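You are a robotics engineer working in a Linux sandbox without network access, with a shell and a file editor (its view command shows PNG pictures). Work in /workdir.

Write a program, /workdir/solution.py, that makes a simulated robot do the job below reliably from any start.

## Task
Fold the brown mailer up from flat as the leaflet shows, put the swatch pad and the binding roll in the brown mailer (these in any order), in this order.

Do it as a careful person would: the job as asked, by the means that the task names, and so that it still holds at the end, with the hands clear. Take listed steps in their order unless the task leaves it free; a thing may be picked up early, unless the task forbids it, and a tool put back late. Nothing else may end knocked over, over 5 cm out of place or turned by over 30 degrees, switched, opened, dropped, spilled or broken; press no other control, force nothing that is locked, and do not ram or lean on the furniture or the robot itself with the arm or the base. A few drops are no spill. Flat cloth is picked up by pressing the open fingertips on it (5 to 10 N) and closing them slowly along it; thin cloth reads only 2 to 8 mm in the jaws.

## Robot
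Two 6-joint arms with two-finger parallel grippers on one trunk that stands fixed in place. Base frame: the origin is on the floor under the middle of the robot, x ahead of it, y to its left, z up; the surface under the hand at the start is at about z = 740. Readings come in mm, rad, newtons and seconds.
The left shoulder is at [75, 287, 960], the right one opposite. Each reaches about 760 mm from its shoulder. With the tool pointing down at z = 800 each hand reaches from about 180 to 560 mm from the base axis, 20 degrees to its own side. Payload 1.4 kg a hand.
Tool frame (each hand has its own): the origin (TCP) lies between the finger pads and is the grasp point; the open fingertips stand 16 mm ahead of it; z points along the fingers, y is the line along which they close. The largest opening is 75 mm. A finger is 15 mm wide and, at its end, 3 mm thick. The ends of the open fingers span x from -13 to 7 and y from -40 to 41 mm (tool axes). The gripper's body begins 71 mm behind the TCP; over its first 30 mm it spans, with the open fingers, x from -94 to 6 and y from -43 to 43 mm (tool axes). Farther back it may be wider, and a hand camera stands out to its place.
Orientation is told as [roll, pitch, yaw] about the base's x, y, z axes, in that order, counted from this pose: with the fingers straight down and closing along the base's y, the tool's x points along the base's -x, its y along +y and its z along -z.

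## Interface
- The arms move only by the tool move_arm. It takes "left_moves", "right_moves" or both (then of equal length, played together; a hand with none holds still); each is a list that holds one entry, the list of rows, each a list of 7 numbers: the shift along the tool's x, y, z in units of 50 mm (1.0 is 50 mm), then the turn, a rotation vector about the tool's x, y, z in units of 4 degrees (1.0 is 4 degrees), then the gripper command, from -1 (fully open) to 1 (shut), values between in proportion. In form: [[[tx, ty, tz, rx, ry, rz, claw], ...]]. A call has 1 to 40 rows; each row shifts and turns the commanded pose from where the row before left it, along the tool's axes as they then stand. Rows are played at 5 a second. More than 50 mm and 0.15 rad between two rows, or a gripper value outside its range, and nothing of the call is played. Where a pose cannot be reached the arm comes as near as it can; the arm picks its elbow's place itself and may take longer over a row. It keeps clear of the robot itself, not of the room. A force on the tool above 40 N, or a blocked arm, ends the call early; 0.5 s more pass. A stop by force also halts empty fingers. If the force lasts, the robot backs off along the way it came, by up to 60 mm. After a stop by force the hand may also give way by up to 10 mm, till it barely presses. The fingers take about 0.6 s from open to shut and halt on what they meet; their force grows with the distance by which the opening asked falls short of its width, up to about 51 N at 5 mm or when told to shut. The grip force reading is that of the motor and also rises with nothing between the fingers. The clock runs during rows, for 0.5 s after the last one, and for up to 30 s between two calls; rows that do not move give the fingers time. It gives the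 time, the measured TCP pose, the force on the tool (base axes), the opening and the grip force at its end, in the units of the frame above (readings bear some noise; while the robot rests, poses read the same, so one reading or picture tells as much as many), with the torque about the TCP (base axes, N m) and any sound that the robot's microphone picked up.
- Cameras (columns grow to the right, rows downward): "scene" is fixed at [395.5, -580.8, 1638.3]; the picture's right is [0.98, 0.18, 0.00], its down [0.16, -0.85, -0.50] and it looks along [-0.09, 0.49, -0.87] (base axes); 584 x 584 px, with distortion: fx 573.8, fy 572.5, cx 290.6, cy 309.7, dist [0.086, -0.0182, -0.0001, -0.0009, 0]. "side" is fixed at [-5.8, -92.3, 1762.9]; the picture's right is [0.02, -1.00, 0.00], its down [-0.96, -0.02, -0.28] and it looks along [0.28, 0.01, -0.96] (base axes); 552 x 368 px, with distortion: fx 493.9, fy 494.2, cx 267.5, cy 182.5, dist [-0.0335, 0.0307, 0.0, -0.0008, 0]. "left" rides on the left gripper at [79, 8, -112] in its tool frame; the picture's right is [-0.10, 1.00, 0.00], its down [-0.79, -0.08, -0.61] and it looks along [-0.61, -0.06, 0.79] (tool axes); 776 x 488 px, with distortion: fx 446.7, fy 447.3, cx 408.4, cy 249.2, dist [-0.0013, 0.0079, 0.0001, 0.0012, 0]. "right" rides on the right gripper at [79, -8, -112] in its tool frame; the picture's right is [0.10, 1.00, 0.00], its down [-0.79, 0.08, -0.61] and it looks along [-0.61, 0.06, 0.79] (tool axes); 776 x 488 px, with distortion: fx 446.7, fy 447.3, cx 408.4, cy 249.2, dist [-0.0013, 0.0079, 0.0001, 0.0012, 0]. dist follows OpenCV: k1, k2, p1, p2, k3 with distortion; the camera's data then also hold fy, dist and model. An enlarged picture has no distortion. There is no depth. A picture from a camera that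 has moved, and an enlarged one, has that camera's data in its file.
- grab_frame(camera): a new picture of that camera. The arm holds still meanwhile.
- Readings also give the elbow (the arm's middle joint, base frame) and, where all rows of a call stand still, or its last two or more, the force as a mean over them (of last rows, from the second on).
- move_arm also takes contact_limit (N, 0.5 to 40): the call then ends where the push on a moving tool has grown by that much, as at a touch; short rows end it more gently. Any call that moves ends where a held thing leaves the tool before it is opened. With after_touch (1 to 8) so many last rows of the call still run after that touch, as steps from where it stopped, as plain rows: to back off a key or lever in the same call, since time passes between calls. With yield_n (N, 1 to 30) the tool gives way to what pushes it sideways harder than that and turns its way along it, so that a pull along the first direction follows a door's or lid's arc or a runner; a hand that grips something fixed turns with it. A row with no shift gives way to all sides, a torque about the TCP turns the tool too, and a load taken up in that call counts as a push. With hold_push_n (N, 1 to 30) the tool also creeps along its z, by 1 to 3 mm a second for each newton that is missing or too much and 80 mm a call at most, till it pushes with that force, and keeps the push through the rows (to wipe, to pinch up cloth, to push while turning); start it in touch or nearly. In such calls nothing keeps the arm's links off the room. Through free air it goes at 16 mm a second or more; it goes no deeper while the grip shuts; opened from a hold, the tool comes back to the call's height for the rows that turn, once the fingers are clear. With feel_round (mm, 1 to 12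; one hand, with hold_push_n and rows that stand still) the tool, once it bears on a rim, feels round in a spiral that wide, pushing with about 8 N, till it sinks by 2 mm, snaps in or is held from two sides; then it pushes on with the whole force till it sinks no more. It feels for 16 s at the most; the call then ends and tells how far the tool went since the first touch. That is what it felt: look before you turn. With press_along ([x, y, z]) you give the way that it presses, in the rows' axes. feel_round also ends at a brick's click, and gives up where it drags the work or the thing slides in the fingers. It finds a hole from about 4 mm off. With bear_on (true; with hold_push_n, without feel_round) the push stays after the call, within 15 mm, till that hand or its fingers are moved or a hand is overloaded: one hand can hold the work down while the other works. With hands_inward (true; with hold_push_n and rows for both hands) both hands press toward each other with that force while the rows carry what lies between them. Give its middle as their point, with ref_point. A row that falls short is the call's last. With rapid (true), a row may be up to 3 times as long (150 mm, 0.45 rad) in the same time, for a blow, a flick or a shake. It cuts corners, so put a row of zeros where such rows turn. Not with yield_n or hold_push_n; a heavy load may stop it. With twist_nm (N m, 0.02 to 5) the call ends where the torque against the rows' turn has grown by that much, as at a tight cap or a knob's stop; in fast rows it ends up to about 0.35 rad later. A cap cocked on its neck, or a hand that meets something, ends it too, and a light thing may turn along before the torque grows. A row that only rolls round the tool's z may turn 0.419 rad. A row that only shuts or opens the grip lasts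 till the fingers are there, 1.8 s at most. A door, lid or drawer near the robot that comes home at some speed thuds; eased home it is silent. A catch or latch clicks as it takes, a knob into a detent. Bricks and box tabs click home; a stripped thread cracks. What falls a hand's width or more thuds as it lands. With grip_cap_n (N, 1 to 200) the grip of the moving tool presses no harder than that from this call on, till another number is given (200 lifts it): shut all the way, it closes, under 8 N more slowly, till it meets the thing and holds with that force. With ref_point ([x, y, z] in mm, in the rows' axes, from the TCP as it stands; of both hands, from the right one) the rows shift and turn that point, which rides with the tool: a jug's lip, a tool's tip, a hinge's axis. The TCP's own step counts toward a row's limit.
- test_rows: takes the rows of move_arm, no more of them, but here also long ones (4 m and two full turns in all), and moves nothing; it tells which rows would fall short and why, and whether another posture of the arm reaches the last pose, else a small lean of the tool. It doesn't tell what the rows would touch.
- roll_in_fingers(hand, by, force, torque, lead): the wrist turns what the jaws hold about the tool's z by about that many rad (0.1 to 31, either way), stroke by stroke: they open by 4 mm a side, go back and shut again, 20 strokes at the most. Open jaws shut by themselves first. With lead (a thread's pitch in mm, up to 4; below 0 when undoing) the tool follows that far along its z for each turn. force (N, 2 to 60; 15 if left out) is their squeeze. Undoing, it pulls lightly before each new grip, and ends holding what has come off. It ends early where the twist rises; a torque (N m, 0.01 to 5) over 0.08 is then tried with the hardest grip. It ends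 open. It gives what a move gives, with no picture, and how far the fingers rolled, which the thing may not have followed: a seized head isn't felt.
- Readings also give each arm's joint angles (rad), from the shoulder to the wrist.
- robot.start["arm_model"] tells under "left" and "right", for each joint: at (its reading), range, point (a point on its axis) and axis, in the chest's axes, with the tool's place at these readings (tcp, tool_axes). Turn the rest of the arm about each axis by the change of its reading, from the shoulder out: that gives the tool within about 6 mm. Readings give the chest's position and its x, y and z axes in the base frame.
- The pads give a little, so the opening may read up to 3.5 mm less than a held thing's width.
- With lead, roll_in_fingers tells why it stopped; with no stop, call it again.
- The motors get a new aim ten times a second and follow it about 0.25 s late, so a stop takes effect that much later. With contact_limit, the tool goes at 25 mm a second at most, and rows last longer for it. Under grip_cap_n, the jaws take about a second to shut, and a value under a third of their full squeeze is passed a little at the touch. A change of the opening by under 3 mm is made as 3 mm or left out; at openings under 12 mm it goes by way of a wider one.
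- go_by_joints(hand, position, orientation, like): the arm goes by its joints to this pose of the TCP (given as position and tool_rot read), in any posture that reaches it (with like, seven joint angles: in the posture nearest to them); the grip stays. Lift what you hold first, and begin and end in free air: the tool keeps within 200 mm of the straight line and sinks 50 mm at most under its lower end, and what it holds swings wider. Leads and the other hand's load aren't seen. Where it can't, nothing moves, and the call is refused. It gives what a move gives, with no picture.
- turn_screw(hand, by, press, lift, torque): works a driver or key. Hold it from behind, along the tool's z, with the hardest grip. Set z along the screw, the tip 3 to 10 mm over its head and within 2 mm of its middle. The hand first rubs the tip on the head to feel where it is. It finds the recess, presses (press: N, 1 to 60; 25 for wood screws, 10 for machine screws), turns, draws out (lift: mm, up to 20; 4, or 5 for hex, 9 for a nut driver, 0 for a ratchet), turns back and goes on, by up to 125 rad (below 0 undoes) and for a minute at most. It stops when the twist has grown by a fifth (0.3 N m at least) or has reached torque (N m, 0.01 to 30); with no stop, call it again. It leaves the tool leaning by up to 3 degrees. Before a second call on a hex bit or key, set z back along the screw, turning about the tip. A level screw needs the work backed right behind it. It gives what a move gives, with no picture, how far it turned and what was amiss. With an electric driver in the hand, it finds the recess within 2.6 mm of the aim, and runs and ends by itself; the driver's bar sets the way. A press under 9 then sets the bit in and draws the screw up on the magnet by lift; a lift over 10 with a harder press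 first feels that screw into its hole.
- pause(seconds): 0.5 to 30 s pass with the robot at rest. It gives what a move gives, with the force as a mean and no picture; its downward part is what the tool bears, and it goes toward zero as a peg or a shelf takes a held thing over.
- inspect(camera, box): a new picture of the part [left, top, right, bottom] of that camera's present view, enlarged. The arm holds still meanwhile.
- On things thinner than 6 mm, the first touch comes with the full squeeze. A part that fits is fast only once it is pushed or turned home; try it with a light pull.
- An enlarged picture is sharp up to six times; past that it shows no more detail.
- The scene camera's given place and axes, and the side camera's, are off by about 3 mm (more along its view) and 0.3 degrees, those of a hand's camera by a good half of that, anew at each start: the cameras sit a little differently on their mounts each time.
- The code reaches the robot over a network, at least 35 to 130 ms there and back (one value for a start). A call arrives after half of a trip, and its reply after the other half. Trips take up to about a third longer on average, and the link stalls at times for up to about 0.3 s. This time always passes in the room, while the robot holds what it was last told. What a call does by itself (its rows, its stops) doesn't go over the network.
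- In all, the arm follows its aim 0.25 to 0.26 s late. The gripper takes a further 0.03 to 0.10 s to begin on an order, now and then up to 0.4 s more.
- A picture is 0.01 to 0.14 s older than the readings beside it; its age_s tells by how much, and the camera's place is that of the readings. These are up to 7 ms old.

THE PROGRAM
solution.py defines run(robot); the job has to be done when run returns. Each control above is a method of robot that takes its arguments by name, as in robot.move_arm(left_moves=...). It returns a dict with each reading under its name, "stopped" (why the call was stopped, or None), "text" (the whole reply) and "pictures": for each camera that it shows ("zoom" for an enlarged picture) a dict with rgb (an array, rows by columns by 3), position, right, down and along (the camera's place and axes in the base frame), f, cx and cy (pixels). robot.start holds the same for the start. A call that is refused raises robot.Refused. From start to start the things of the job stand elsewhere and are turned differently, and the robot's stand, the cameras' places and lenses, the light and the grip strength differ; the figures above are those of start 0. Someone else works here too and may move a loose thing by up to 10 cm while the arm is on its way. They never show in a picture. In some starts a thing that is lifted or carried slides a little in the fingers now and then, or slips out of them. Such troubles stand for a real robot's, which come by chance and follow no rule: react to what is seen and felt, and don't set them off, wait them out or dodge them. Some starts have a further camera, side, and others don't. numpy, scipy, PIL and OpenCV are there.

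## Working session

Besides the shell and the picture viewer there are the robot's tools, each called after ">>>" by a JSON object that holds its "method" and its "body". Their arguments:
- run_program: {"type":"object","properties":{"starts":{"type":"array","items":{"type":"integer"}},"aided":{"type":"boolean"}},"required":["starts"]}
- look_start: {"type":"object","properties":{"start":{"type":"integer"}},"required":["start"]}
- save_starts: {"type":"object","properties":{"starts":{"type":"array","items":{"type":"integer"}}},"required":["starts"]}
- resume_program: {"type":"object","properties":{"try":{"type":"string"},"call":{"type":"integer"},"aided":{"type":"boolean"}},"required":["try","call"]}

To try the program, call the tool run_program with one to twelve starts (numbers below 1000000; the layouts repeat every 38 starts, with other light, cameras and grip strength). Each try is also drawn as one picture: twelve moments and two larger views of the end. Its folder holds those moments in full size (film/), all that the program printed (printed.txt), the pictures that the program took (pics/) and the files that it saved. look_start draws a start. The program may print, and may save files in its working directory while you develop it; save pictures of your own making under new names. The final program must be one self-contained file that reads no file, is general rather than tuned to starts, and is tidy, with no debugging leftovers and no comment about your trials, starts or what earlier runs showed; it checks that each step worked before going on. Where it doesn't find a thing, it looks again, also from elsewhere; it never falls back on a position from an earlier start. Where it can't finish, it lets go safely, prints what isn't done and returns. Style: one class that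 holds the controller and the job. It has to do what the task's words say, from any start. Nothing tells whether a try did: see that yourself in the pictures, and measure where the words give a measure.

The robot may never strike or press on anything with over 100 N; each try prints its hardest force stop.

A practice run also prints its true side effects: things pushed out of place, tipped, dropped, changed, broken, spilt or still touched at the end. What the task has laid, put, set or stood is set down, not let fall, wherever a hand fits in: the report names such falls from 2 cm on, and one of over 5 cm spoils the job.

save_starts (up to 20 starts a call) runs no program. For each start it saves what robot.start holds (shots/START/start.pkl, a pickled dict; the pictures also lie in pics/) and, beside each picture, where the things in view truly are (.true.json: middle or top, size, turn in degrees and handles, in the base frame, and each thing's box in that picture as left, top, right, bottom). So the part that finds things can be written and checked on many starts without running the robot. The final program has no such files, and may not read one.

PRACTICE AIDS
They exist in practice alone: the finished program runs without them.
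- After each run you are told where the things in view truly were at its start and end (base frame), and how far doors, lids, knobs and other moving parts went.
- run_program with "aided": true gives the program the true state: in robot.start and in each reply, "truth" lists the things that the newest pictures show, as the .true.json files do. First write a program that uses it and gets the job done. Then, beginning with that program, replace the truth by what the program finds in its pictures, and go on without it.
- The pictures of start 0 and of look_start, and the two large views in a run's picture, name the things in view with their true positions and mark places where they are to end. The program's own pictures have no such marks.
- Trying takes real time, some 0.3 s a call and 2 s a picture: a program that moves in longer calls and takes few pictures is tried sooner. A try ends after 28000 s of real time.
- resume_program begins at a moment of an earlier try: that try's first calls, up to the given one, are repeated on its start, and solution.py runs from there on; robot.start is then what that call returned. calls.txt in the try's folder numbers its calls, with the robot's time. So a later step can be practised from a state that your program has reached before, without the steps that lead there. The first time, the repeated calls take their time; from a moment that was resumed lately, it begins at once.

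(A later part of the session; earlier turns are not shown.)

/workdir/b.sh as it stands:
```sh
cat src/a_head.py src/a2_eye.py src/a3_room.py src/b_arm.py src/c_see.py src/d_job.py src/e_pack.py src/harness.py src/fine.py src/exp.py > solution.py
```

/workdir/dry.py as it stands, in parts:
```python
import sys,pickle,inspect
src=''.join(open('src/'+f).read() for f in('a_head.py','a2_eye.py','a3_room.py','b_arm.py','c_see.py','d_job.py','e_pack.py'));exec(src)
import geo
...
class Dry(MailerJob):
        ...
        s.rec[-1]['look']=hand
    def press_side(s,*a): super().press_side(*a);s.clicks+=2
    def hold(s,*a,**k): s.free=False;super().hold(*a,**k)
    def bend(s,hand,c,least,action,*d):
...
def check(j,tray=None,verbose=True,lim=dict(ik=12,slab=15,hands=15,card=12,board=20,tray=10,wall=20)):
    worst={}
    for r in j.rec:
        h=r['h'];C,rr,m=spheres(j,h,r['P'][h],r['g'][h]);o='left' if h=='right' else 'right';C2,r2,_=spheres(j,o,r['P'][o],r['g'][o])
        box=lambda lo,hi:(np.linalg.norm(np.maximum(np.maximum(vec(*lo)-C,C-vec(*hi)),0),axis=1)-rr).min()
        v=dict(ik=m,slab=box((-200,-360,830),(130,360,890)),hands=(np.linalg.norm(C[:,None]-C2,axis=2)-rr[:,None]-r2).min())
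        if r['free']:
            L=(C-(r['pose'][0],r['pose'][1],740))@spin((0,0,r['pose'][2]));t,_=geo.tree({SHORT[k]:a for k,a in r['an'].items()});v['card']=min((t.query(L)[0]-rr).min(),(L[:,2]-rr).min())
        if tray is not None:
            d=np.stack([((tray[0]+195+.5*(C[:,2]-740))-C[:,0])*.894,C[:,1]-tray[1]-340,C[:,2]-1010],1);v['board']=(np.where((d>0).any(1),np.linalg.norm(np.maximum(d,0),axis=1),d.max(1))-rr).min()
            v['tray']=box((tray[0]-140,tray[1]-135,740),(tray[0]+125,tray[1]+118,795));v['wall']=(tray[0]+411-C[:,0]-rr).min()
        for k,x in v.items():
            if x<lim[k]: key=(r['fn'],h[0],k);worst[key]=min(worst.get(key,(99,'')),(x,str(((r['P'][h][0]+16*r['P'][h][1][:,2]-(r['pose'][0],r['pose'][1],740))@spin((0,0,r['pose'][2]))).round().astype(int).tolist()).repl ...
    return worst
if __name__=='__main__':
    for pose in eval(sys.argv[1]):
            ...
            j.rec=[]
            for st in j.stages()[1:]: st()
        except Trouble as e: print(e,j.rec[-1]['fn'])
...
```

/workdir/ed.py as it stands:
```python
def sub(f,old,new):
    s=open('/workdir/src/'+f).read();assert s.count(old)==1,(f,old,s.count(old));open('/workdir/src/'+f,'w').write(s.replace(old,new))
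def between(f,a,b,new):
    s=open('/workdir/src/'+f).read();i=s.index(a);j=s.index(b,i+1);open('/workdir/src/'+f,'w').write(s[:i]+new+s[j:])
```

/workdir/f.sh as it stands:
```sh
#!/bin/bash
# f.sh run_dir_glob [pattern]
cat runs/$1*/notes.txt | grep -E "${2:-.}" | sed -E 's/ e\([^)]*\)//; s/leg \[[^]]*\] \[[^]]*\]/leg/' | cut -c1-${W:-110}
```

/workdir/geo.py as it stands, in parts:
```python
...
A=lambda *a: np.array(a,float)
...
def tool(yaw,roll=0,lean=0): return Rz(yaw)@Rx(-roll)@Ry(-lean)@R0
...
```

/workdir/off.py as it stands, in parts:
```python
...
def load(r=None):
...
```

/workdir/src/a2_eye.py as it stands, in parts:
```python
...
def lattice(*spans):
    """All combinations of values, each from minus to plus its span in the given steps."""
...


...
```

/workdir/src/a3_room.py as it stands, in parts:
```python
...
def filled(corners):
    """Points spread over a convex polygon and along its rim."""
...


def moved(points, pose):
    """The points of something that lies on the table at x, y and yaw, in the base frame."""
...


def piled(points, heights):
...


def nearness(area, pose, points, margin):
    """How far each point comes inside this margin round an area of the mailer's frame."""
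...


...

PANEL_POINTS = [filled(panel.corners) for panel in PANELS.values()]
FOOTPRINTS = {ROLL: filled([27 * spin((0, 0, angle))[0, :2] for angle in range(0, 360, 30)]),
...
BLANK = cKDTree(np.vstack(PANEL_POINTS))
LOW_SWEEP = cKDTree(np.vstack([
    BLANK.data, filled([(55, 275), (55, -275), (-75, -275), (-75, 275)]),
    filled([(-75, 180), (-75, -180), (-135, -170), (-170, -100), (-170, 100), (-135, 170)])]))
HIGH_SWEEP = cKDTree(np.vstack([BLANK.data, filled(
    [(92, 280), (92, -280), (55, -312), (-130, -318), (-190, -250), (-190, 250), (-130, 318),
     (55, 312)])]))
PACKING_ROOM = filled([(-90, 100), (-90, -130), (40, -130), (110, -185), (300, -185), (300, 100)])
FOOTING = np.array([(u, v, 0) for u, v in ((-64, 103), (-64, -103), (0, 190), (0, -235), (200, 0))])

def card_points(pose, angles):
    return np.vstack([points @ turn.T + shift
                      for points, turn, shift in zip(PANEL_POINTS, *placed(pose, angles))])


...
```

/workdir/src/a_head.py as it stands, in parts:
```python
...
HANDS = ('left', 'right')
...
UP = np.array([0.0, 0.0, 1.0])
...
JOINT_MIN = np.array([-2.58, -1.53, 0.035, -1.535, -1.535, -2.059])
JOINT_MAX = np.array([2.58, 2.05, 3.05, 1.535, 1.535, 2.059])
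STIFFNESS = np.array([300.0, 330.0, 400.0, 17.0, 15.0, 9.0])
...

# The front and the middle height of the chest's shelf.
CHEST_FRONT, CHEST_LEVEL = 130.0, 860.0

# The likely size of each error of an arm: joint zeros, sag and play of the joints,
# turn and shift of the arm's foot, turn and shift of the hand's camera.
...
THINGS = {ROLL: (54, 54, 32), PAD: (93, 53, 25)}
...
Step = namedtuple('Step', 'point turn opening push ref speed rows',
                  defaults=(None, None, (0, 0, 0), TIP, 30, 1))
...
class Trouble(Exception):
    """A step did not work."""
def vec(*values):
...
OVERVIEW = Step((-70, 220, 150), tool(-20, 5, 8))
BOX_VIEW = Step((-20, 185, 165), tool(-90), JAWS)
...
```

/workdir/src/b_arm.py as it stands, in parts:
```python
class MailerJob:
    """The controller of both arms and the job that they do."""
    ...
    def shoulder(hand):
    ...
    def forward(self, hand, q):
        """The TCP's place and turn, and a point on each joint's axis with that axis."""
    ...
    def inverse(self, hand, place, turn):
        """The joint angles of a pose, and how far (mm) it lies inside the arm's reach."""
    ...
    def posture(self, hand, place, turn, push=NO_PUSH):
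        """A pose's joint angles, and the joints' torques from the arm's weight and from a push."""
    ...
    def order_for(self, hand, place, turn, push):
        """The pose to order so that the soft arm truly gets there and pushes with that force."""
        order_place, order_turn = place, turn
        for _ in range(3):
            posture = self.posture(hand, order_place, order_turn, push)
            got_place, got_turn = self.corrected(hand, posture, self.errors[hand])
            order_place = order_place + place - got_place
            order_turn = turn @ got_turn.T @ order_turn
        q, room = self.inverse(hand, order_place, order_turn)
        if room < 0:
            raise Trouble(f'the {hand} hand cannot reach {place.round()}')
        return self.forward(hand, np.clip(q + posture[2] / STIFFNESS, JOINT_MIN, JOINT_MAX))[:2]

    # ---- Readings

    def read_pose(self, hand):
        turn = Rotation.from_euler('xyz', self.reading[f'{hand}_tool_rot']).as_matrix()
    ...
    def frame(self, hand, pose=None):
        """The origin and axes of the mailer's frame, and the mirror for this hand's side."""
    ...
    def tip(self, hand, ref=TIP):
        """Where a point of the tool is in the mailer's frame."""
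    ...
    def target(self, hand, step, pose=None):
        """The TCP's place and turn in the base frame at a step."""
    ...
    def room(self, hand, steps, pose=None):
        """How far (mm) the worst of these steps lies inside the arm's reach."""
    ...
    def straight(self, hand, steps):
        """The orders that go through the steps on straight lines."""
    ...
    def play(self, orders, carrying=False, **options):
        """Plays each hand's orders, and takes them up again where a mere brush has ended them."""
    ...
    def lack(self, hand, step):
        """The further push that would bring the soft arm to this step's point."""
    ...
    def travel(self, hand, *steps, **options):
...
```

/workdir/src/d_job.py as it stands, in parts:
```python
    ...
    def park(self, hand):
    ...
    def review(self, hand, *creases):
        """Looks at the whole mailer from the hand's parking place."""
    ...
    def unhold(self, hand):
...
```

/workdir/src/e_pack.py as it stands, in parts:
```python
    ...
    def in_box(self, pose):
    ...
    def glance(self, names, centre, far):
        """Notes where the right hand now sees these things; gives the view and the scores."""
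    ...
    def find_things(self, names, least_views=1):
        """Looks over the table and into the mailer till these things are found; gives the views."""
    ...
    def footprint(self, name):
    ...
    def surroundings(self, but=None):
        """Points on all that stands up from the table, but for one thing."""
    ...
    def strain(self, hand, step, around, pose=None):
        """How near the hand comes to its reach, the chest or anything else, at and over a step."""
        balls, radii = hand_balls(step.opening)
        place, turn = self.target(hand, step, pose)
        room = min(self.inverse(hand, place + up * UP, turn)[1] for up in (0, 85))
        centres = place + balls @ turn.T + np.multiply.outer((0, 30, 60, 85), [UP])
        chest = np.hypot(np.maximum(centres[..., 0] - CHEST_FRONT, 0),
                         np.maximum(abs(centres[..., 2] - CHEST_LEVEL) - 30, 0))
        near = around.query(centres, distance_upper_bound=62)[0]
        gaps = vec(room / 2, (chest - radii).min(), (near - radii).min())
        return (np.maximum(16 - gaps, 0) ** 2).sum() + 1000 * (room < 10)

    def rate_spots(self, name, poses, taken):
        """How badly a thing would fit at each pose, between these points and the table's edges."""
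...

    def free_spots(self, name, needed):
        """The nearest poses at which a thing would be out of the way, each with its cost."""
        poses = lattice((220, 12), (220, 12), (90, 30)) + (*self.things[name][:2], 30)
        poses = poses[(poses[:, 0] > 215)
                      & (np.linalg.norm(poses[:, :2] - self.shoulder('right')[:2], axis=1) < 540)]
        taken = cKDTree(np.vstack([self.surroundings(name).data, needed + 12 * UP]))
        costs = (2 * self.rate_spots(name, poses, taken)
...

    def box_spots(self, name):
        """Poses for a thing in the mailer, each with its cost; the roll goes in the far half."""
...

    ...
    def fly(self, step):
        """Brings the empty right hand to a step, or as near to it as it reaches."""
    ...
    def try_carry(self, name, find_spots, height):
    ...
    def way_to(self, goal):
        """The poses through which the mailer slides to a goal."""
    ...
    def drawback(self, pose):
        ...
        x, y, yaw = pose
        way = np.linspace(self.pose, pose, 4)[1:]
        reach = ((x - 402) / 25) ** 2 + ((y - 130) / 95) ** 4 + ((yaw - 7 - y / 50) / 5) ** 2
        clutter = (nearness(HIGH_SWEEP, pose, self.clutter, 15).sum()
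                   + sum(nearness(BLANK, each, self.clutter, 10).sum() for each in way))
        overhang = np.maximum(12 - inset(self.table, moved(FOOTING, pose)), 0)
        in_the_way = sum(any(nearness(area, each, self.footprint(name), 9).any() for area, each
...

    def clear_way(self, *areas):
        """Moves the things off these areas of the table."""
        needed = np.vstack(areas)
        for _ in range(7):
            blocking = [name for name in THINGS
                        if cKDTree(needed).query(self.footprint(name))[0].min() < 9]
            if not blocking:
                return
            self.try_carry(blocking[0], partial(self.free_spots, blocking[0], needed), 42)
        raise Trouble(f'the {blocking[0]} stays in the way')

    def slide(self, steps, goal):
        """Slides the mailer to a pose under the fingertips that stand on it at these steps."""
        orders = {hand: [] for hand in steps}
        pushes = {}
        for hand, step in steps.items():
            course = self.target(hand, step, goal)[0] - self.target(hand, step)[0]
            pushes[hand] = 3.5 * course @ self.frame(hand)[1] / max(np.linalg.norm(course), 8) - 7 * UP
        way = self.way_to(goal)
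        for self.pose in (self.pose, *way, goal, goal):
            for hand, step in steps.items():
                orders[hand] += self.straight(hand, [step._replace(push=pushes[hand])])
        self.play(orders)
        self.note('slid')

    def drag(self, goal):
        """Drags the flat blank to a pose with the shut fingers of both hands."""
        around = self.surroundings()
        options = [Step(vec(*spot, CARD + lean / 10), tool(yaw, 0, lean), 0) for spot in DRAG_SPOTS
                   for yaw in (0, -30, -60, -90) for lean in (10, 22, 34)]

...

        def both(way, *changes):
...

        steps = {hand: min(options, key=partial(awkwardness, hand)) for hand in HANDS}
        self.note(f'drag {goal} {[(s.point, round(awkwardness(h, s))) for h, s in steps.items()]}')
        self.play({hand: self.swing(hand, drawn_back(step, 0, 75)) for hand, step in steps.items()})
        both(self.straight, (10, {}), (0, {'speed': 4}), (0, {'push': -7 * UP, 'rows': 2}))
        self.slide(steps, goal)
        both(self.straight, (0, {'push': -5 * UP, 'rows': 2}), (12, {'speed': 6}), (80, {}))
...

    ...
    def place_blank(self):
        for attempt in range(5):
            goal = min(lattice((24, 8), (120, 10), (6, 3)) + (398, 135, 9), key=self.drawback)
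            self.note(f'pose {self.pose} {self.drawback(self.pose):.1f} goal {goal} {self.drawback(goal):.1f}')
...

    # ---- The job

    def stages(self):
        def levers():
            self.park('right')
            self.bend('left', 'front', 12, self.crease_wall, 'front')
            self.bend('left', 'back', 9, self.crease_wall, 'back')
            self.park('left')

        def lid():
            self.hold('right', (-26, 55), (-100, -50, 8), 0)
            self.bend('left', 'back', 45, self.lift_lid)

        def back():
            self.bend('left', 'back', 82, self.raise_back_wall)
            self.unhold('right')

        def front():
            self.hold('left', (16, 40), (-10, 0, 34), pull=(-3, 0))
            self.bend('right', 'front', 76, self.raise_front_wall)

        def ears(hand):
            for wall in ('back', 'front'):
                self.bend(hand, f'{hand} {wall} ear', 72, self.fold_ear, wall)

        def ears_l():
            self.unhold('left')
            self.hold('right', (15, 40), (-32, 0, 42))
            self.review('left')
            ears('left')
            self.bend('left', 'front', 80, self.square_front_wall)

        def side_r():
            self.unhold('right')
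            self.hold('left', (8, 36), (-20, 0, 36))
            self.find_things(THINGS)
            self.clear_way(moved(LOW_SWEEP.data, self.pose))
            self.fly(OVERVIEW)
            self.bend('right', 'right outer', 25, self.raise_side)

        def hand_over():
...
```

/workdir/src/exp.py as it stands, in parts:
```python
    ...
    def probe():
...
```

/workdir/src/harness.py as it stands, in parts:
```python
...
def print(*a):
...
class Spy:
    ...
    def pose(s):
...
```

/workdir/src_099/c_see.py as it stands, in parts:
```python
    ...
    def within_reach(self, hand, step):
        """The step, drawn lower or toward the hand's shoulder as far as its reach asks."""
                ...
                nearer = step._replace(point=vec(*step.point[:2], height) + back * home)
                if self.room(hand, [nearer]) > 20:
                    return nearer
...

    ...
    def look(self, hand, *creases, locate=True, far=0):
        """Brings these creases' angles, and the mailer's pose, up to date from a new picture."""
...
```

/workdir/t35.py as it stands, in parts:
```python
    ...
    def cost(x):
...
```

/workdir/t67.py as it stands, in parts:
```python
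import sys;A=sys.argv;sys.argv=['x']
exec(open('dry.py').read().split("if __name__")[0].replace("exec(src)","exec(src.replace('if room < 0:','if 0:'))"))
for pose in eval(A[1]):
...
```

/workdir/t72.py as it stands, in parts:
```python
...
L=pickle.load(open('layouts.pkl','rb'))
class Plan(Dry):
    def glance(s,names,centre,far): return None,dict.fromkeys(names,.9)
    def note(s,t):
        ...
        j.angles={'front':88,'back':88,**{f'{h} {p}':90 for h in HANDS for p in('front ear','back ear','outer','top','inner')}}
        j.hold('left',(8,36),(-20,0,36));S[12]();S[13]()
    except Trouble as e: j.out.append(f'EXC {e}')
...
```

>>> {"method": "resume_program", "body": {"try": "100_start0", "call": 40}}

```text
start 0: the program ran to its end; ended at 80 s after 122 calls; force stops 0; side effects: none; picture: runs/103_start0/film.png
truly, at the start (base frame, mm): brown mailer middle [264.0, 113.0, 741.0], turned -97.0 degrees; swatch pad middle [365.0, -191.0, 752.0], turned 107.0 degrees; brown mailer inside top [268.0, 113.0, 743.0], turned -97.0 degrees; binding roll middle [259.0, -192.0, 756.0], turned -101.0 degrees; brown mailer front wall middle [171.0, 124.0, 741.0], turned to 0.0 degrees (shut 90.0, open 0.0); brown mailer right outer wall middle [248.0, -18.0, 741.0], turned to 0.0 degrees (shut 90.0, open 0.0); brown mailer back wall middle [356.0, 102.0, 741.0], turned to -0.0 degrees (shut 90.0, open 0.0); tray middle [289.0, -385.0, 767.0], turned -90.0 degrees; brown mailer right front ear middle [157.0, -4.0, 741.0], turned to -0.0 degrees (shut 90.0, open 0.0); brown mailer right wall top middle [244.0, -51.0, 741.0], turned to 0.0 degrees (shut 90.0, open 0.0); brown mailer right back ear middle [340.0, -25.0, 741.0], turned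 to 0.0 degrees (shut 90.0, open 0.0); brown mailer right inner wall middle [240.0, -82.0, 741.0], turned to 0.0 degrees (shut 90.0, open 0.0); brown mailer left outer wall middle [279.0, 245.0, 741.0], turned to 0.0 degrees (shut 90.0, open 0.0); brown mailer left front ear middle [188.0, 252.0, 741.0], turned to -0.0 degrees (shut 90.0, open 0.0); brown mailer left back ear middle [370.0, 230.0, 741.0], turned to 0.0 degrees (shut 90.0, open 0.0); brown mailer lid middle [447.0, 91.0, 741.0], turned to -0.0 degrees (shut 90.0, open 0.0)
truly, at the end (base frame, mm): brown mailer middle [264.0, 113.0, 741.0], turned -97.0 degrees; swatch pad middle [365.0, -191.0, 752.0], turned 107.0 degrees; brown mailer inside top [268.0, 113.0, 743.0], turned -97.0 degrees; binding roll middle [259.0, -192.0, 756.0], turned -101.0 degrees; brown mailer left inner wall middle [287.0, 309.0, 741.0], turned to 0.0 degrees (shut 90.0, open 0.0); brown mailer left wall top middle [283.0, 277.0, 741.0], turned to 0.0 degrees (shut 90.0, open 0.0); leaflet middle [570.0, -309.0, 873.0], turned -94.0 degrees; brown mailer left front ear middle [188.0, 252.0, 741.0], turned to -0.0 degrees (shut 90.0, open 0.0); brown mailer left outer wall middle [279.0, 245.0, 741.0], turned to 0.0 degrees (shut 90.0, open 0.0); tray middle [289.0, -385.0, 767.0], turned -90.0 degrees; brown mailer left back ear middle [370.0, 230.0, 741.0], turned to 0.0 degrees (shut 90.0, open 0.0); brown mailer front wall middle [171.0, 124.0, 741.0], turned to 0.0 degrees (shut 90.0, open 0.0); brown mailer right inner wall middle [240.0, -82.0, 741.0], turned to 0.0 degrees (shut 90.0, open 0.0); brown mailer right lid wing middle [435.0, -21.0, 741.0], turned to 0.0 degrees (shut 90.0, open 0.0); brown mailer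 back wall middle [356.0, 102.0, 741.0], turned to -0.0 degrees (shut 90.0, open 0.0); brown mailer right back ear middle [340.0, -25.0, 741.0], turned to 0.0 degrees (shut 90.0, open 0.0)
truly, parts that move: brown mailer front wall turns from 90 (shut) to 0 (open) degrees: 0 at the start, 0 to 0 on the way, 0 at the end; brown mailer right outer wall turns from 90 (shut) to 0 (open) degrees: 0 at the start, 0 to 0 on the way, 0 at the end; brown mailer back wall turns from 90 (shut) to 0 (open) degrees: -0 at the start, -0 to -0 on the way, -0 at the end; brown mailer right front ear turns from 90 (shut) to 0 (open) degrees: -0 at the start, -0 to -0 on the way, -0 at the end; brown mailer right wall top turns from 90 (shut) to 0 (open) degrees: 0 at the start, 0 to 0 on the way, 0 at the end; brown mailer right back ear turns from 90 (shut) to 0 (open) degrees: 0 at the start, 0 to 0 on the way, 0 at the end; brown mailer right inner wall turns from 90 (shut) to 0 (open) degrees: 0 at the start, 0 to 0 on the way, 0 at the end; brown mailer left outer wall turns from 90 (shut) to 0 (open) degrees: 0 at the start, 0 to 0 on the way, 0 at the end
```

```bash
cd /workdir && W=330 ./f.sh 103_start0
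```

```text
resumed /workdir/runs/100_start0/states.pkl 1
== stage 1 at 74.6
0 0 0 0 [265, 253, 186, 171, 171, 171, 171, 171, 171, 171, -1]
45 0 0 0 [234, 227, 215, 215, 215, 212, 205, 201, 199, 198, 186]
70 0 0 0 [226, 226, 227, 227, 227, 222, 216, 210, 207, 205, 149]
90 0 0 0 [228, 228, 229, 229, 229, 224, 218, 212, 209, 206, -1]
90 0 0 75 [228, 228, 229, 229, 229, 224, 218, 212, 209, 206, -1]
110 0 0 0 [256, 256, 256, 256, 254, 244, 229, 218, 211, 205, -1]
135 0 0 0 [274, 274, 274, 274, 274, 256, 234, 220, 207, 198, 146]
-45 0 0 0 [246, 214, 214, 214, 214, 210, 207, 203, 201, 148, 149]
90 20 0 0 [238, 249, 249, 249, 249, 249, 243, 228, 215, 205, 176]
90 0 30 0 [228, 228, 228, 228, 228, 228, 220, 214, 208, 205, -1]
0 0 30 0 [313, 315, 315, 315, 315, 250, 240, 211, 171, 162, 152]
== stage 2 at 74.6
```

```bash
cd /workdir && grep -n -A14 "def spheres_c" geo.py | cut -c1-220; cat > t76.py <<'E'
import sys;sys.argv=['x']
exec(open('off.py').read())
D=pickle.load(open('runs/103_start0/probe.pkl','rb'))
H=np.array([(x,s*y,z) for x,y,z in ((7,43,16),(-13,43,16),(8,54,-25),(-50,54,-25),(8,68,-68),(-94,68,-68),(8,68,-130),(-94,68,-130),(104,20,-112),(100,20,-135)) for s in(1,-1)],float)
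import itertools
for key,g in itertools.groupby(D,key=lambda d:d[:4]):
    o=[]
    for *_,z,x in g:
        P=H@tool(*key[:3]).T+(0,0,z);m=P[:,2]<880;p=162-P[m,0].min() if m.any() else 140;o.append(round(p-max(x,140)))
    print(key,o)
E
python3 t76.py
```

```text
91:def spheres_c(g):
92-    g=round(g)
93-    if g not in _sp:_sp[g]=spheres(g)
94-    return _sp[g]
95-def card_clear(W,b,near=28,who=False):
96-    """clearance to the card and table; the fingers may touch the panels in skip, and the table near the tip"""
97-    out=[];nm=[];nf=len(spheres_c(0))-32;tipz=16-spheres_c(0)[:,2]
98-    for w,C in zip(W,b['C']):
99-        t,names=tree(w['ang']);d,i=t.query(C);d=d-b['r']-1.4
100-        if w['skip']:
101-            t2,n2=tree(w['ang'],w['skip']);d2,i2=t2.query(C[:nf]);d[:nf]=d2-b['r'][:nf]-1.4
102-        d[:nf]+=5
103-        tb=C[:,2]-b['r'];tb[:nf]+=np.maximum(0,22-tipz[:nf]*.35)
104-        k=d.argmin();out.append(min(d[k],tb.min()));nm.append((n2[i2[k]] if w['skip'] and k<nf else names[i[k]],int(k)) if d[k]<tb.min() else ('table',int(tb.argmin())))
105-    return (np.array(out),nm) if who else np.array(out)
(0, 0, 0, 0) [1, 13, -16, -1, -1, -1, -1, -1, -2, -2, 29]
(45, 0, 0, 0) [16, 23, 1, 1, 1, -6, 1, 5, -2, -1, 11]
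(70, 0, 0, 0) [3, 3, 2, 2, 2, -7, -1, 5, -2, 0, 56]
(90, 0, 0, 0) [2, 2, 1, 1, 1, -8, -2, 4, -4, -1, 65]
(90, 0, 0, 75) [2, 2, 1, 1, 1, -8, -2, 4, -4, -1, 65]
(110, 0, 0, 0) [2, 2, 2, 2, 4, -14, 1, 12, -4, 2, 67]
(135, 0, 0, 0) [3, 3, 3, 3, 3, -20, 2, 16, -5, 4, 56]
(-45, 0, 0, 0) [4, 36, 2, 2, 2, -4, -1, 3, -4, 49, 48]
(90, 20, 0, 0) [32, 21, 21, 0, 0, 0, 6, -7, 6, -8, 21]
(90, 0, 30, 0) [2, 2, 2, 2, 2, 2, -4, 2, 8, 0, 65]
(0, 0, 30, 0) [3, 1, 1, 1, 1, 58, 68, -30, 10, -2, 8]
```

```bash
cd /workdir && grep -n -A12 "^def spheres(" geo.py | cut -c1-260; cat > e.py <<'E'
from ed import *
between('a_head.py','# The front and the middle height','# The likely size','''# A hand may not come nearer to the robot than this x while it is below this z.
CHEST_FRONT, CHEST_TOP = 162.0, 878.0

''')
sub('a3_room.py','''PANEL_POINTS = ''','''HAND_HULL = np.vstack([np.linspace((x, s * y, z), (far_x, s * far_y, far_z), 6) for s in (1, -1)
                       for x, y, z, far_x, far_y, far_z in ((7, 43, 16, 8, 68, -68),
                                                            (-13, 43, 16, -94, 68, -68),
                                                            (104, 20, -112, 100, 20, -135))])
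PANEL_POINTS = ''')
between('e_pack.py',"        centres = place + balls","        return (np.maximum(16",'''        hull = place + HAND_HULL @ turn.T
        chest = np.maximum(hull[:, 0] - CHEST_FRONT, hull[:, 2] - CHEST_TOP).min()
        near = around.query(piled(place + balls @ turn.T, (0, 30, 60, 85)), distance_upper_bound=62)[0]
        gaps = vec(room / 2, chest, (near.reshape(4, -1) - radii).min())
''')
sub('e_pack.py','+ 1000 * (room < 10)','+ 1000 * (room < 10 or chest < 3)')
E
python3 e.py; python3 - <<'E'
import re
s=open('/workdir/dry.py').read()
s=s.replace("slab=box((-200,-360,830),(130,360,890))","slab=(lambda H:np.maximum(H[:,0]-CHEST_FRONT,H[:,2]-CHEST_TOP).min())(r['P'][h][0]+HAND_HULL@r['P'][h][1].T)")
s=s.replace("j.stages()[1:]","j.stages()[2:12]").replace("    def press_side","    def find_things(s,*a): pass\n    def clear_way(s,*a): pass\n    def press_side")
open('/workdir/dry.py','w').write(s)
s=open('/workdir/t67.py').read().replace("j.stages()[1:]","j.stages()[2:12]");open('/workdir/t67.py','w').write(s)
s=open('/workdir/t72.py').read().replace("class Plan(Dry):","class Plan(Dry):\n    find_things=MailerJob.find_things;clear_way=MailerJob.clear_way");open('/workdir/t72.py','w').write(s)
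E
time python3 t67.py "[(405,130,10),(374,165,3),(374,165,12),(374,60,10),(385,100,15),(390,200,14)]"
```

```text
27:def spheres(w):
28-    S=[]
29-    for s,r in ((2,1.6),(9,2.2),(18,3),(30,4.5),(44,7),(60,10)):
30-        for x in np.linspace(6-r,-6-s+1.4*r,3+int(s>15)+int(s>40)):
31-            S+=[(x,k*(w/2+r),16-s,r) for k in(1,-1)]
32-    S+=[(x,k*(w/2+11),16-77,12) for x in(-80,-55,-30,-4) for k in(1,-1)]
33-    S+=[(x,y,16-90,13) for x in(-81,-56,-30,-4) for y in(-35,-12,12,35)]
34-    S+=[(-80,0,16-113,19)]+[(-44,0,16-s,30) for s in(115,145,180)]+[(86,0,16-140,24)]+[(x,0,16-142,12) for x in(0,25,50)]
35-    return np.array(S)
36-def panels():
37-    P={'base':(None,None,None,[(-64,-103.3),(64,-103.3),(64,103.3),(-64,103.3)]),
38-       'F':('base',(-64,0),(0,1),[(-122,-101.4),(-64,-101.4),(-64,101.4),(-122,101.4)]),
39-       'B':('base',(64,0),(0,-1),[(64,-101.4),(122,-101.4),(122,101.4),(64,101.4)]),
(405, 130, 10) raise_front_wall<bend r slab 9 [-138,-67,30]M
(374, 165, 3) raise_front_wall<bend r slab -27 [-136,-67,1]M; land<raise_front_wall r slab -27 [-136,-67,0]M; follow<raise_front_wall r slab -6 [-115,-67,1]M; fold_ear<bend r slab -17 [-111,-157,53]M; follow<fold_ear r slab -3 [-92,-143,22]M
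(374, 165, 12) raise_front_wall<bend r slab -18 [-138,-67,30]M; land<raise_front_wall r slab -18 [-136,-67,0]M; follow<raise_front_wall r slab 3 [-115,-67,1]M; fold_ear<bend r slab 9 [-112,-158,80]M; fold_ear<bend l slab -0 [-7,156,81]M; park<review l slab 9 [-16,167,101]F; follow<fold_ear l slab 8 [-99,139,24]M; square_front_wall<bend l slab 7 [-93,89,97]M; square_front_wall<bend l ik 9 [-93,67,36]M; raise_side<bend l slab 4 [-15,210,54]M; crease_top<close_side l slab 2 [-15,210,52]M; trace<crease_top l slab 4 [-15,203,53]M; roll_side<close_side l slab 4 [-15,196,42]M; trace<roll_side l slab 5 [-15,190,42]M
(374, 60, 10) raise_front_wall<bend r slab -20 [-136,-67,1]M; land<raise_front_wall r slab -20 [-136,-67,0]M; follow<raise_front_wall r slab 0 [-115,-67,1]M; fold_ear<bend r slab 3 [-111,-158,71]M; fold_ear<bend l slab 4 [-9,159,89]M; park<review l slab 10 [-13,166,99]F
(385, 100, 15) raise_front_wall<bend r slab -4 [-138,-67,30]M; land<raise_front_wall r slab -2 [-136,-67,0]M; fold_ear<bend l slab 3 [-105,153,75]M; park<review l slab 8 [-13,167,99]F; raise_side<bend l slab 1 [-15,210,54]M; crease_top<close_side l slab -1 [-15,210,52]M; trace<crease_top l slab 1 [-15,203,53]M; roll_side<close_side l slab 1 [-15,196,42]M; trace<roll_side l slab 3 [-15,190,42]M
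(390, 200, 14) raise_front_wall<bend r slab -1 [-138,-67,30]M; land<raise_front_wall r slab 1 [-136,-67,0]M; fold_ear<bend l slab 7 [-9,159,89]M; crease_top<close_side l slab 7 [-15,220,76]M
real	0m43.436s
user	0m43.334s
sys	0m0.264s
```

```bash
cd /workdir && cat > t77.py <<'E'
import sys;A=sys.argv;sys.argv=['x']
exec(open('dry.py').read().split("if __name__")[0].replace("exec(src)","exec(src.replace('if room < 0:','if 0:'))"))
Dry.order_for=lambda s,h,p,t,push:(p,t)
Dry.play=lambda s,*a,**k:None
Dry.width=lambda s,h:max(s.opening[h],9)
out={}
for y in eval(A[1]):
  for x in (385,395,405,415,425,435):
    for yaw in (0,4,8,12,16,20):
        j=Dry(30,(x,y,yaw))
        try:
            for h in HANDS: j.travel(h,j.within_reach(h,Step((20,170,190),tool(-75,0,10))))
            j.rec=[]
            for st in j.stages()[2:12]: st()
        except Trouble as e: out[x,y,yaw]=None;continue
        w={}
        for r in j.rec:
            h=r['h'];P=r['P'][h];H=P[0]+HAND_HULL@P[1].T
            for k,v in(('ik',j.inverse(h,*P)[1]),('ch',np.maximum(H[:,0]-CHEST_FRONT,H[:,2]-CHEST_TOP).min())):
                key=(k,r['fn'],h[0],r['free']);w[key]=min(w.get(key,99),v)
        out[x,y,yaw]=w
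  pickle.dump(out,open(f'scan{A[2]}.pkl','wb'))
E
export OMP_NUM_THREADS=1 OPENBLAS_NUM_THREADS=1; (python3 t77.py "(20,120,210)" 0 & python3 t77.py "(70,170,245)" 1; wait); cat > t78.py <<'E'
import pickle
S={**pickle.load(open('scan0.pkl','rb')),**pickle.load(open('scan1.pkl','rb'))}
for y in sorted({k[1] for k in S}):
    print('y',y,' (ik/chest) yaw 0 4 8 12 16 20')
    for x in (385,395,405,415,425,435):
        print(x,' '.join('   X   ' if S[x,y,a] is None else '%3d/%3d'%tuple(min(v for k,v in S[x,y,a].items() if k[0]==q) for q in('ik','ch')) for a in(0,4,8,12,16,20)))
E
python3 t78.py
```

```text
y 20  (ik/chest) yaw 0 4 8 12 16 20
385   3/-18  12/-17  25/-13  -6/-14 -21/-31 -36/-41
395  10/-10  20/ -7  33/ -3  26/  1 -18/-30 -32/-41
405  17/  0  24/  2  30/  6  25/ 11 -15/-29 -29/-40
415  10/  9  15/ 12  21/ 16  23/ 21  -1/ 21 -27/-40
425  -3/ 19   7/ 22  13/ 26  19/ 31  -2/ 29 -27/-39
435 -19/ 29 -21/ 32   3/ 36  10/ 41  -4/ 38 -28/ 23
y 70  (ik/chest) yaw 0 4 8 12 16 20
385  25/-18  29/-17  37/-13  29/ -8  -6/-20 -22/-41
395  31/-10  36/ -7  44/ -3  36/  1  -3/-18 -19/-41
405  37/  0  42/  2  47/  6  36/ 11  25/ 11 -16/-40
415  29/  9  36/ 12  39/ 16  28/ 21  32/ 21 -14/-40
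425  19/ 19  27/ 22  31/ 26  38/ 31  32/ 29  10/ 13
435   9/ 29  18/ 32  23/ 36  29/ 41  31/ 38   8/ 23
y 120  (ik/chest) yaw 0 4 8 12 16 20
385  38/-18  32/-17  28/-13  27/ -8  27/ -5  -1/-31
395  41/-10  39/ -7  32/ -3  33/  1  33/  4  18/-12
405  36/  0  35/  2  42/  6  37/ 11  40/ 11  24/ -2
415  30/  9  48/ 12  40/ 16  29/ 21  34/ 21  31/  6
425  24/ 19  38/ 22  32/ 26  37/ 31  26/ 29  31/ 13
435  18/ 29  28/ 32  37/ 36  29/ 41  35/ 38  24/ 23
y 170  (ik/chest) yaw 0 4 8 12 16 20
385  21/-18  29/-17  21/-13  15/ -8  12/ -5  11/-20
395  21/-10  32/ -7  28/ -3  23/  1  19/  4  18/-12
405  21/  0  28/  2  36/  6  27/ 11  26/ 11  25/ -2
415  15/  9  23/ 12  30/ 16  37/ 21  26/ 21  32/  6
425   6/ 19  23/ 22  36/ 26  30/ 31  30/ 29  27/ 13
435   0/ 29  18/ 32  32/ 36  37/ 41  30/ 38  18/ 23
y 210  (ik/chest) yaw 0 4 8 12 16 20
385  19/-18  20/-17  26/-13  17/ -8  10/ -5   5/-20
395  11/-10  21/ -7  26/ -3  24/  1  17/  4  12/-12
405   3/  0  22/  2  22/  6  32/ 11  24/ 11  19/ -2
415   0/  9  13/ 12  24/ 16  34/ 21  24/ 21  21/  6
425  -5/ 19   5/ 22  25/ 26  28/ 31  30/ 29  13/ 13
435 -14/ 29   0/ 32  17/ 36  27/ 41  21/ 38   4/ 23
y 245  (ik/chest) yaw 0 4 8 12 16 20
385    X       X     21/-13  25/ -8  16/ -5   8/-20
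395    X       X     24/ -3  21/  1  23/  4  15/-12
405    X       X     19/  6  24/ 11  26/ 11  10/ -2
415    X       X     11/ 16  20/ 21  18/ 21   2/  6
425    X     -8/ 22   3/ 26  23/ 31  10/ 29  -6/ 13
435    X    -14/ 32   0/ 36  15/ 41   2/ 37 -14/ 23
```

```bash
cd /workdir && cat > e.py <<'E'
from ed import *
sub('b_arm.py','''        q, room = self.inverse(hand, order_place, order_turn)
        if room < 0:
            raise Trouble(f'the {hand} hand cannot reach {place.round()}')
        return self.forward(hand, np.clip(q + posture[2] / STIFFNESS, JOINT_MIN, JOINT_MAX))[:2]
''','''        q, room = self.inverse(hand, order_place, order_turn)
        order_place, order_turn, _, _ = self.forward(
            hand, np.clip(q + posture[2] / STIFFNESS, JOINT_MIN, JOINT_MAX))
        too_near = max(-chest_gap(order_place, order_turn), 0)
        if room < 0 or too_near > 30:
            raise Trouble(f'the {hand} hand cannot reach {place.round()}')
        return order_place + (too_near, 0, 0), order_turn
''')
sub('a3_room.py','''def card_points''','''def chest_gap(place, turn):
    """How far a hand could still move toward the robot; the chest's upper edge is bevelled."""
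    x, _, z = (place + HAND_HULL @ turn.T).T
    return (x - CHEST_FRONT + 4 * np.maximum(z - CHEST_TOP, 0)).min()


def card_points''')
sub('a_head.py','162.0, 878.0','162.0, 876.0')
between('e_pack.py',"        hull = place + HAND_HULL","        near = around.query","        chest = chest_gap(place, turn)\n")
sub('c_see.py',"if self.room(hand, [nearer]) > 20:","if self.room(hand, [nearer]) > 20 and chest_gap(*self.target(hand, nearer)) > -10:")
between('a3_room.py',"HIGH_SWEEP =","PACKING_ROOM",'''HIGH_SWEEP = cKDTree(filled([(92, 280), (92, -280), (55, -312), (-130, -318), (-190, -250),
                             (-190, 250), (-130, 318), (55, 312)]))
''')
between('e_pack.py',"        reach = ((x - 402)","        overhang =",'''        reach = ((x - 417) / 14) ** 2 + ((y - 130) / 95) ** 4 + ((yaw - 8.5 - y / 70) / 4) ** 2
        clutter = (nearness(HIGH_SWEEP, pose, self.clutter, 15).sum()
                   + sum(nearness(BLANK, each, self.clutter, 8).sum() for each in way))
''')
sub('e_pack.py',"lattice((24, 8), (120, 10), (6, 3)) + (398, 135, 9)","lattice((21, 7), (120, 10), (5, 2.5)) + (410, 135, 10.5)")
between('e_pack.py',"    def slide","    def drag",'''    def slide(self, steps, goal):
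        """Slides the mailer to a pose under the fingertips that stand on it at these steps."""
        orders, pushes = {hand: [] for hand in steps}, {}
        for hand, step in steps.items():
            course = self.target(hand, step, goal)[0] - self.target(hand, step)[0]
            pushes[hand] = 3 * course @ self.frame(hand)[1] / max(np.linalg.norm(course), 8) - 6 * UP
        for self.pose in (self.pose, *self.way_to(goal), goal):
            for hand, step in steps.items():
                orders[hand] += self.straight(hand, [step._replace(push=pushes[hand])])
        self.play(orders)
        for _ in range(2):
            self.note('slid')
            for hand, step in steps.items():
                pushes[hand] += np.clip(self.lack(hand, step) * (1, 1, 0), -3, 3)
            self.play({hand: self.straight(hand, [step._replace(push=pushes[hand], rows=3)])
                       for hand, step in steps.items()})
        self.note('slid')

''')
sub('e_pack.py','''        both(self.straight, (10, {}), (0, {'speed': 4}), (0, {'push': -7 * UP, 'rows': 2}))
''','''        both(self.straight, (10, {}), (0, {'speed': 4}), (0, {'push': -4 * UP, 'rows': 2}))
        for hand, step in steps.items():
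            step.point[2] = self.tip(hand)[2]
''')
sub('e_pack.py','''        steps = {hand: min(options, key=partial(awkwardness, hand)) for hand in HANDS}
''','''        steps = {hand: min(options, key=partial(awkwardness, hand)) for hand in HANDS}
''')
sub('e_pack.py','''        for hand, step in steps.items():
            step.point[2] = self.tip(hand)[2]
''','''        steps = {hand: step._replace(point=vec(*step.point[:2], self.tip(hand)[2]))
                 for hand, step in steps.items()}
''')
between('e_pack.py',"    def free_spots","    def box_spots",'''    def free_spots(self, name, needed, wish):
        """The poses near a wished place at which a thing is out of the way, each with its cost."""
        poses = lattice((220, 12), (220, 12), (90, 30)) + (*wish[:2], 30)
        poses = poses[(poses[:, 0] > 215)
                      & (np.linalg.norm(poses[:, :2] - self.shoulder('right')[:2], axis=1) < 540)]
        taken = cKDTree(np.vstack([self.surroundings(name).data, needed + 12 * UP]))
        costs = (2 * self.rate_spots(name, poses, taken)
                 + np.linalg.norm(poses[:, :2] - wish[:2], axis=1) / 3)
        return [(costs[best], poses[best]) for best in costs.argsort()[:150]]

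''')
between('e_pack.py',"    def clear_way","    def slide",'''    def clear_way(self, *areas):
        """Moves the things off these areas of the table, as far as there is room elsewhere."""
        needed = np.vstack(areas)
        for name in [*THINGS] * 3:
            def spots():
                return self.free_spots(name, needed, self.things[name])

            blocking = cKDTree(needed).query(self.footprint(name))[0].min() < 9
            if blocking and spots()[0][0] < 600:
                self.try_carry(name, spots, 42)

''')
s=open('src/e_pack.py').read();s=s[:s.index('    # ---- The job')]+'''    # ---- The job

    def break_creases(self):
        self.park('right')
        self.bend('left', 'front', 12, self.crease_wall, 'front')
        self.bend('left', 'back', 9, self.crease_wall, 'back')
        self.park('left')

    def lift_back(self):
        self.hold('right', (-26, 55), (-100, -50, 8), 0)
        self.bend('left', 'back', 45, self.lift_lid)

    def raise_back(self):
        self.bend('left', 'back', 82, self.raise_back_wall)
        self.unhold('right')

    def raise_front(self):
        self.hold('left', (16, 40), (-10, 0, 34), pull=(-3, 0))
        self.bend('right', 'front', 76, self.raise_front_wall)

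    def fold_ears(self, hand):
        for wall in ('back', 'front'):
            self.bend(hand, f'{hand} {wall} ear', 72, self.fold_ear, wall)

    def fold_left_ears(self):
        self.unhold('left')
        self.hold('right', (15, 40), (-32, 0, 42))
        self.review('left')
        self.fold_ears('left')
        self.bend('left', 'front', 80, self.square_front_wall)

    def raise_right_side(self):
        self.unhold('right')
        self.hold('left', (8, 36), (-20, 0, 36))
        self.find_things(THINGS)
        self.clear_way(moved(LOW_SWEEP.data, self.pose))
        self.fly(OVERVIEW)
        self.bend('right', 'right outer', 25, self.raise_side)

    def hand_over(self):
        """Slides the box to where the right hand reaches into it, and takes the left hand away."""
        if self.pose[1] > 130:
            goal = vec(self.pose[0], 115, self.pose[2])
            self.clear_way(moved(PACKING_ROOM, goal))
            self.fly(Step((-70, 330, 150), OVERVIEW.turn))
            self.slide({'left': Step(vec(*self.tip('left')))}, goal)
        self.unhold('left')
        self.look('left', far=120)
        self.travel('left', self.within_reach('left', Step((-70, 310, 170), OVERVIEW.turn)))
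        self.review('right')

    def pack(self, name):
        """Puts a thing in the mailer; from an awkward place, by way of a handier one."""
        def spots():
            handy = self.free_spots(name, card_points(self.pose, self.angles), self.pose - (60, 230, 0))
            return self.box_spots(name) + [(cost + 400 * 3 ** attempt, pose) for cost, pose in handy]

        for attempt in range(6):
            self.try_carry(name, spots, 82)
            if self.in_box(self.things[name]):
                return
        raise Trouble(f'the {name} does not get into the mailer')

    def leave(self):
        """Takes the right hand clear, and looks whether both things lie in the mailer."""
        self.travel('right', self.within_reach('right', BOX_VIEW))
        self.glance(dict.fromkeys(THINGS, 0.3), self.pose, 110)

    def steps(self):
        return {'finding the mailer and the things': self.make_room,
                'placing the blank': self.place_blank,
                'breaking the creases of the front and back wall': self.break_creases,
                'lifting the lid': self.lift_back,
                'raising the back wall': self.raise_back,
                'raising the front wall': self.raise_front,
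                'folding the right ears in': partial(self.fold_ears, 'right'),
                'folding the left ears in': self.fold_left_ears,
                'raising the left side': partial(self.bend, 'left', 'left outer', 25, self.raise_side),
                'locking the left side': partial(self.close_side, 'left'),
                'raising the right side': self.raise_right_side,
                'locking the right side': partial(self.close_side, 'right'),
                'bringing the box into reach': self.hand_over,
                **{f'packing the {name}': partial(self.pack, name) for name in THINGS},
                'checking the contents': self.leave}

    def stages(self):
        return list(self.steps().values())

    def note(self, text):
        pass

    def saw(self, *a):
        pass
''';open('src/e_pack.py','w').write(s)
E
python3 e.py; printf 'LAST=15\ndef setup(j):\n    pass\n' > src/exp.py; sh b.sh; sed -i 's/S\[12\]();S\[13\]()/S[12]();S[13]();S[14]()/; s/c=c\[m\]/c=c[m|(x>411)]/; s/slab=8/slab=3/' t72.py; export OMP_NUM_THREADS=1 OPENBLAS_NUM_THREADS=1; (python3 t72.py "[0,7,20,31]" >o1.txt 2>&1 & python3 t72.py "[11,21,28,36]" >o2.txt 2>&1; wait); cat o1.txt o2.txt | cut -c1-900
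```

```text
0 22+26s pose [264 113 -7] 138.7 goal [389 185 6] 29.1 | r[259 -192 0] | plan 86 [29,(75,0,21),([381,164,80])] | [365 -191 107] | plan 49 [21,(0,0,21),([389,83,6])] CHECK 
7 13+19s pose [434 243 45] 256.8 goal [417 235 13] 3.0 | [412 -35 139] | plan 188 [21,(-180,0,21),([532,-71,0])] | [532 -71 0] | plan 186 [36,(0,-12,21),([520,-71,-30])] | r[292 -22 0] | plan 70 [36,(60,0,21),([405,155,43])] | [520 -71 -30] | plan 233 [21,(0,0,13),([421,83,13])] CHECK set_down<carry r tray 2[-151,-293,16]M; carry<carry r tray -2[61,-206,6]M; fly<approach r card -3[45,-192,93]F
20 11+18s pose [426 260 20] 9.7 goal [417 235 13] 2.7 | r[428 -23 0] | plan 25 [0,(-30,0,21),([356,-47,60])] | r[356 -47 0] | plan 33 [0,(15,0,21),([344,-83,120])] | [574 -34 54] | plan 318 [29,(0,-12,21),([478,-58,0])] | r[344 -83 0] | plan 70 [36,(-45,0,21),([405,155,43])] | [478 -58 0] | plan 263 [21,(0,12,13),([421,83,13])] CHECK carry<carry r tray -2[24,-181,12]M
31 11+15s pose [422 -22 20] 162.8 goal [417 95 10] 0.4 | r[254 -223 0] | plan 75 [29,(90,0,21),([399,143,86])] | [375 -246 21] | plan 49 [21,(0,0,21),([420,63,10])] CHECK 
11 21+27s pose [285 270 -3] 109.4 goal [403 235 8] 5.3 | [414 10 32] | plan 228 [12,(0,0,21),([486,-86,0])] | [486 -86 0] | plan 70 [12,(0,0,21),([474,-74,-30])] | r[278 -19 0] | plan 81 [29,(60,0,21),([388,155,68])] | [474 -74 -30] | plan 281 [29,(0,0,13),([410,84,8])] CHECK set_down<carry r tray 1[29,-317,16]M; fly<approach r card 3[29,-186,93]F; carry<carry r tray -1[47,-199,7]M
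21 10+18s pose [375 282 25] 25.3 goal [410 235 10] 3.6 | r[444 -37 0] | plan 36 [0,(105,0,21),([336,-49,30])] | r[336 -49 0] | plan 9 [0,(45,0,21),([324,-73,120])] | [553 -21 82] | plan 319 [21,(0,-12,21),([445,-57,0])] | r[324 -73 0] | plan 70 [36,(-45,0,21),([399,156,40])] | [445 -57 0] | plan 111 [29,(0,0,21),([419,84,10])] CHECK carry<carry r tray 2[-116,-173,11]M
28 18+22s pose [342 189 25] 119.0 goal [389 235 6] 31.8 | [400 -65 21] | plan 24 [12,(0,0,21),([400,-101,0])] | r[240 -64 0] | plan 122 [29,(90,0,21),([381,164,80])] | [400 -101 0] | plan 49 [21,(0,0,21),([389,83,6])] CHECK 
36 17+21s pose [214 140 11] 211.3 goal [389 185 6] 30.2 | [375 -80 116] | plan 33 [0,(0,0,21),([375,-152,0])] | r[256 -136 0] | plan 84 [29,(105,0,21),([381,164,80])] | [375 -152 0] | plan 49 [21,(0,0,21),([389,83,6])] CHECK 
```

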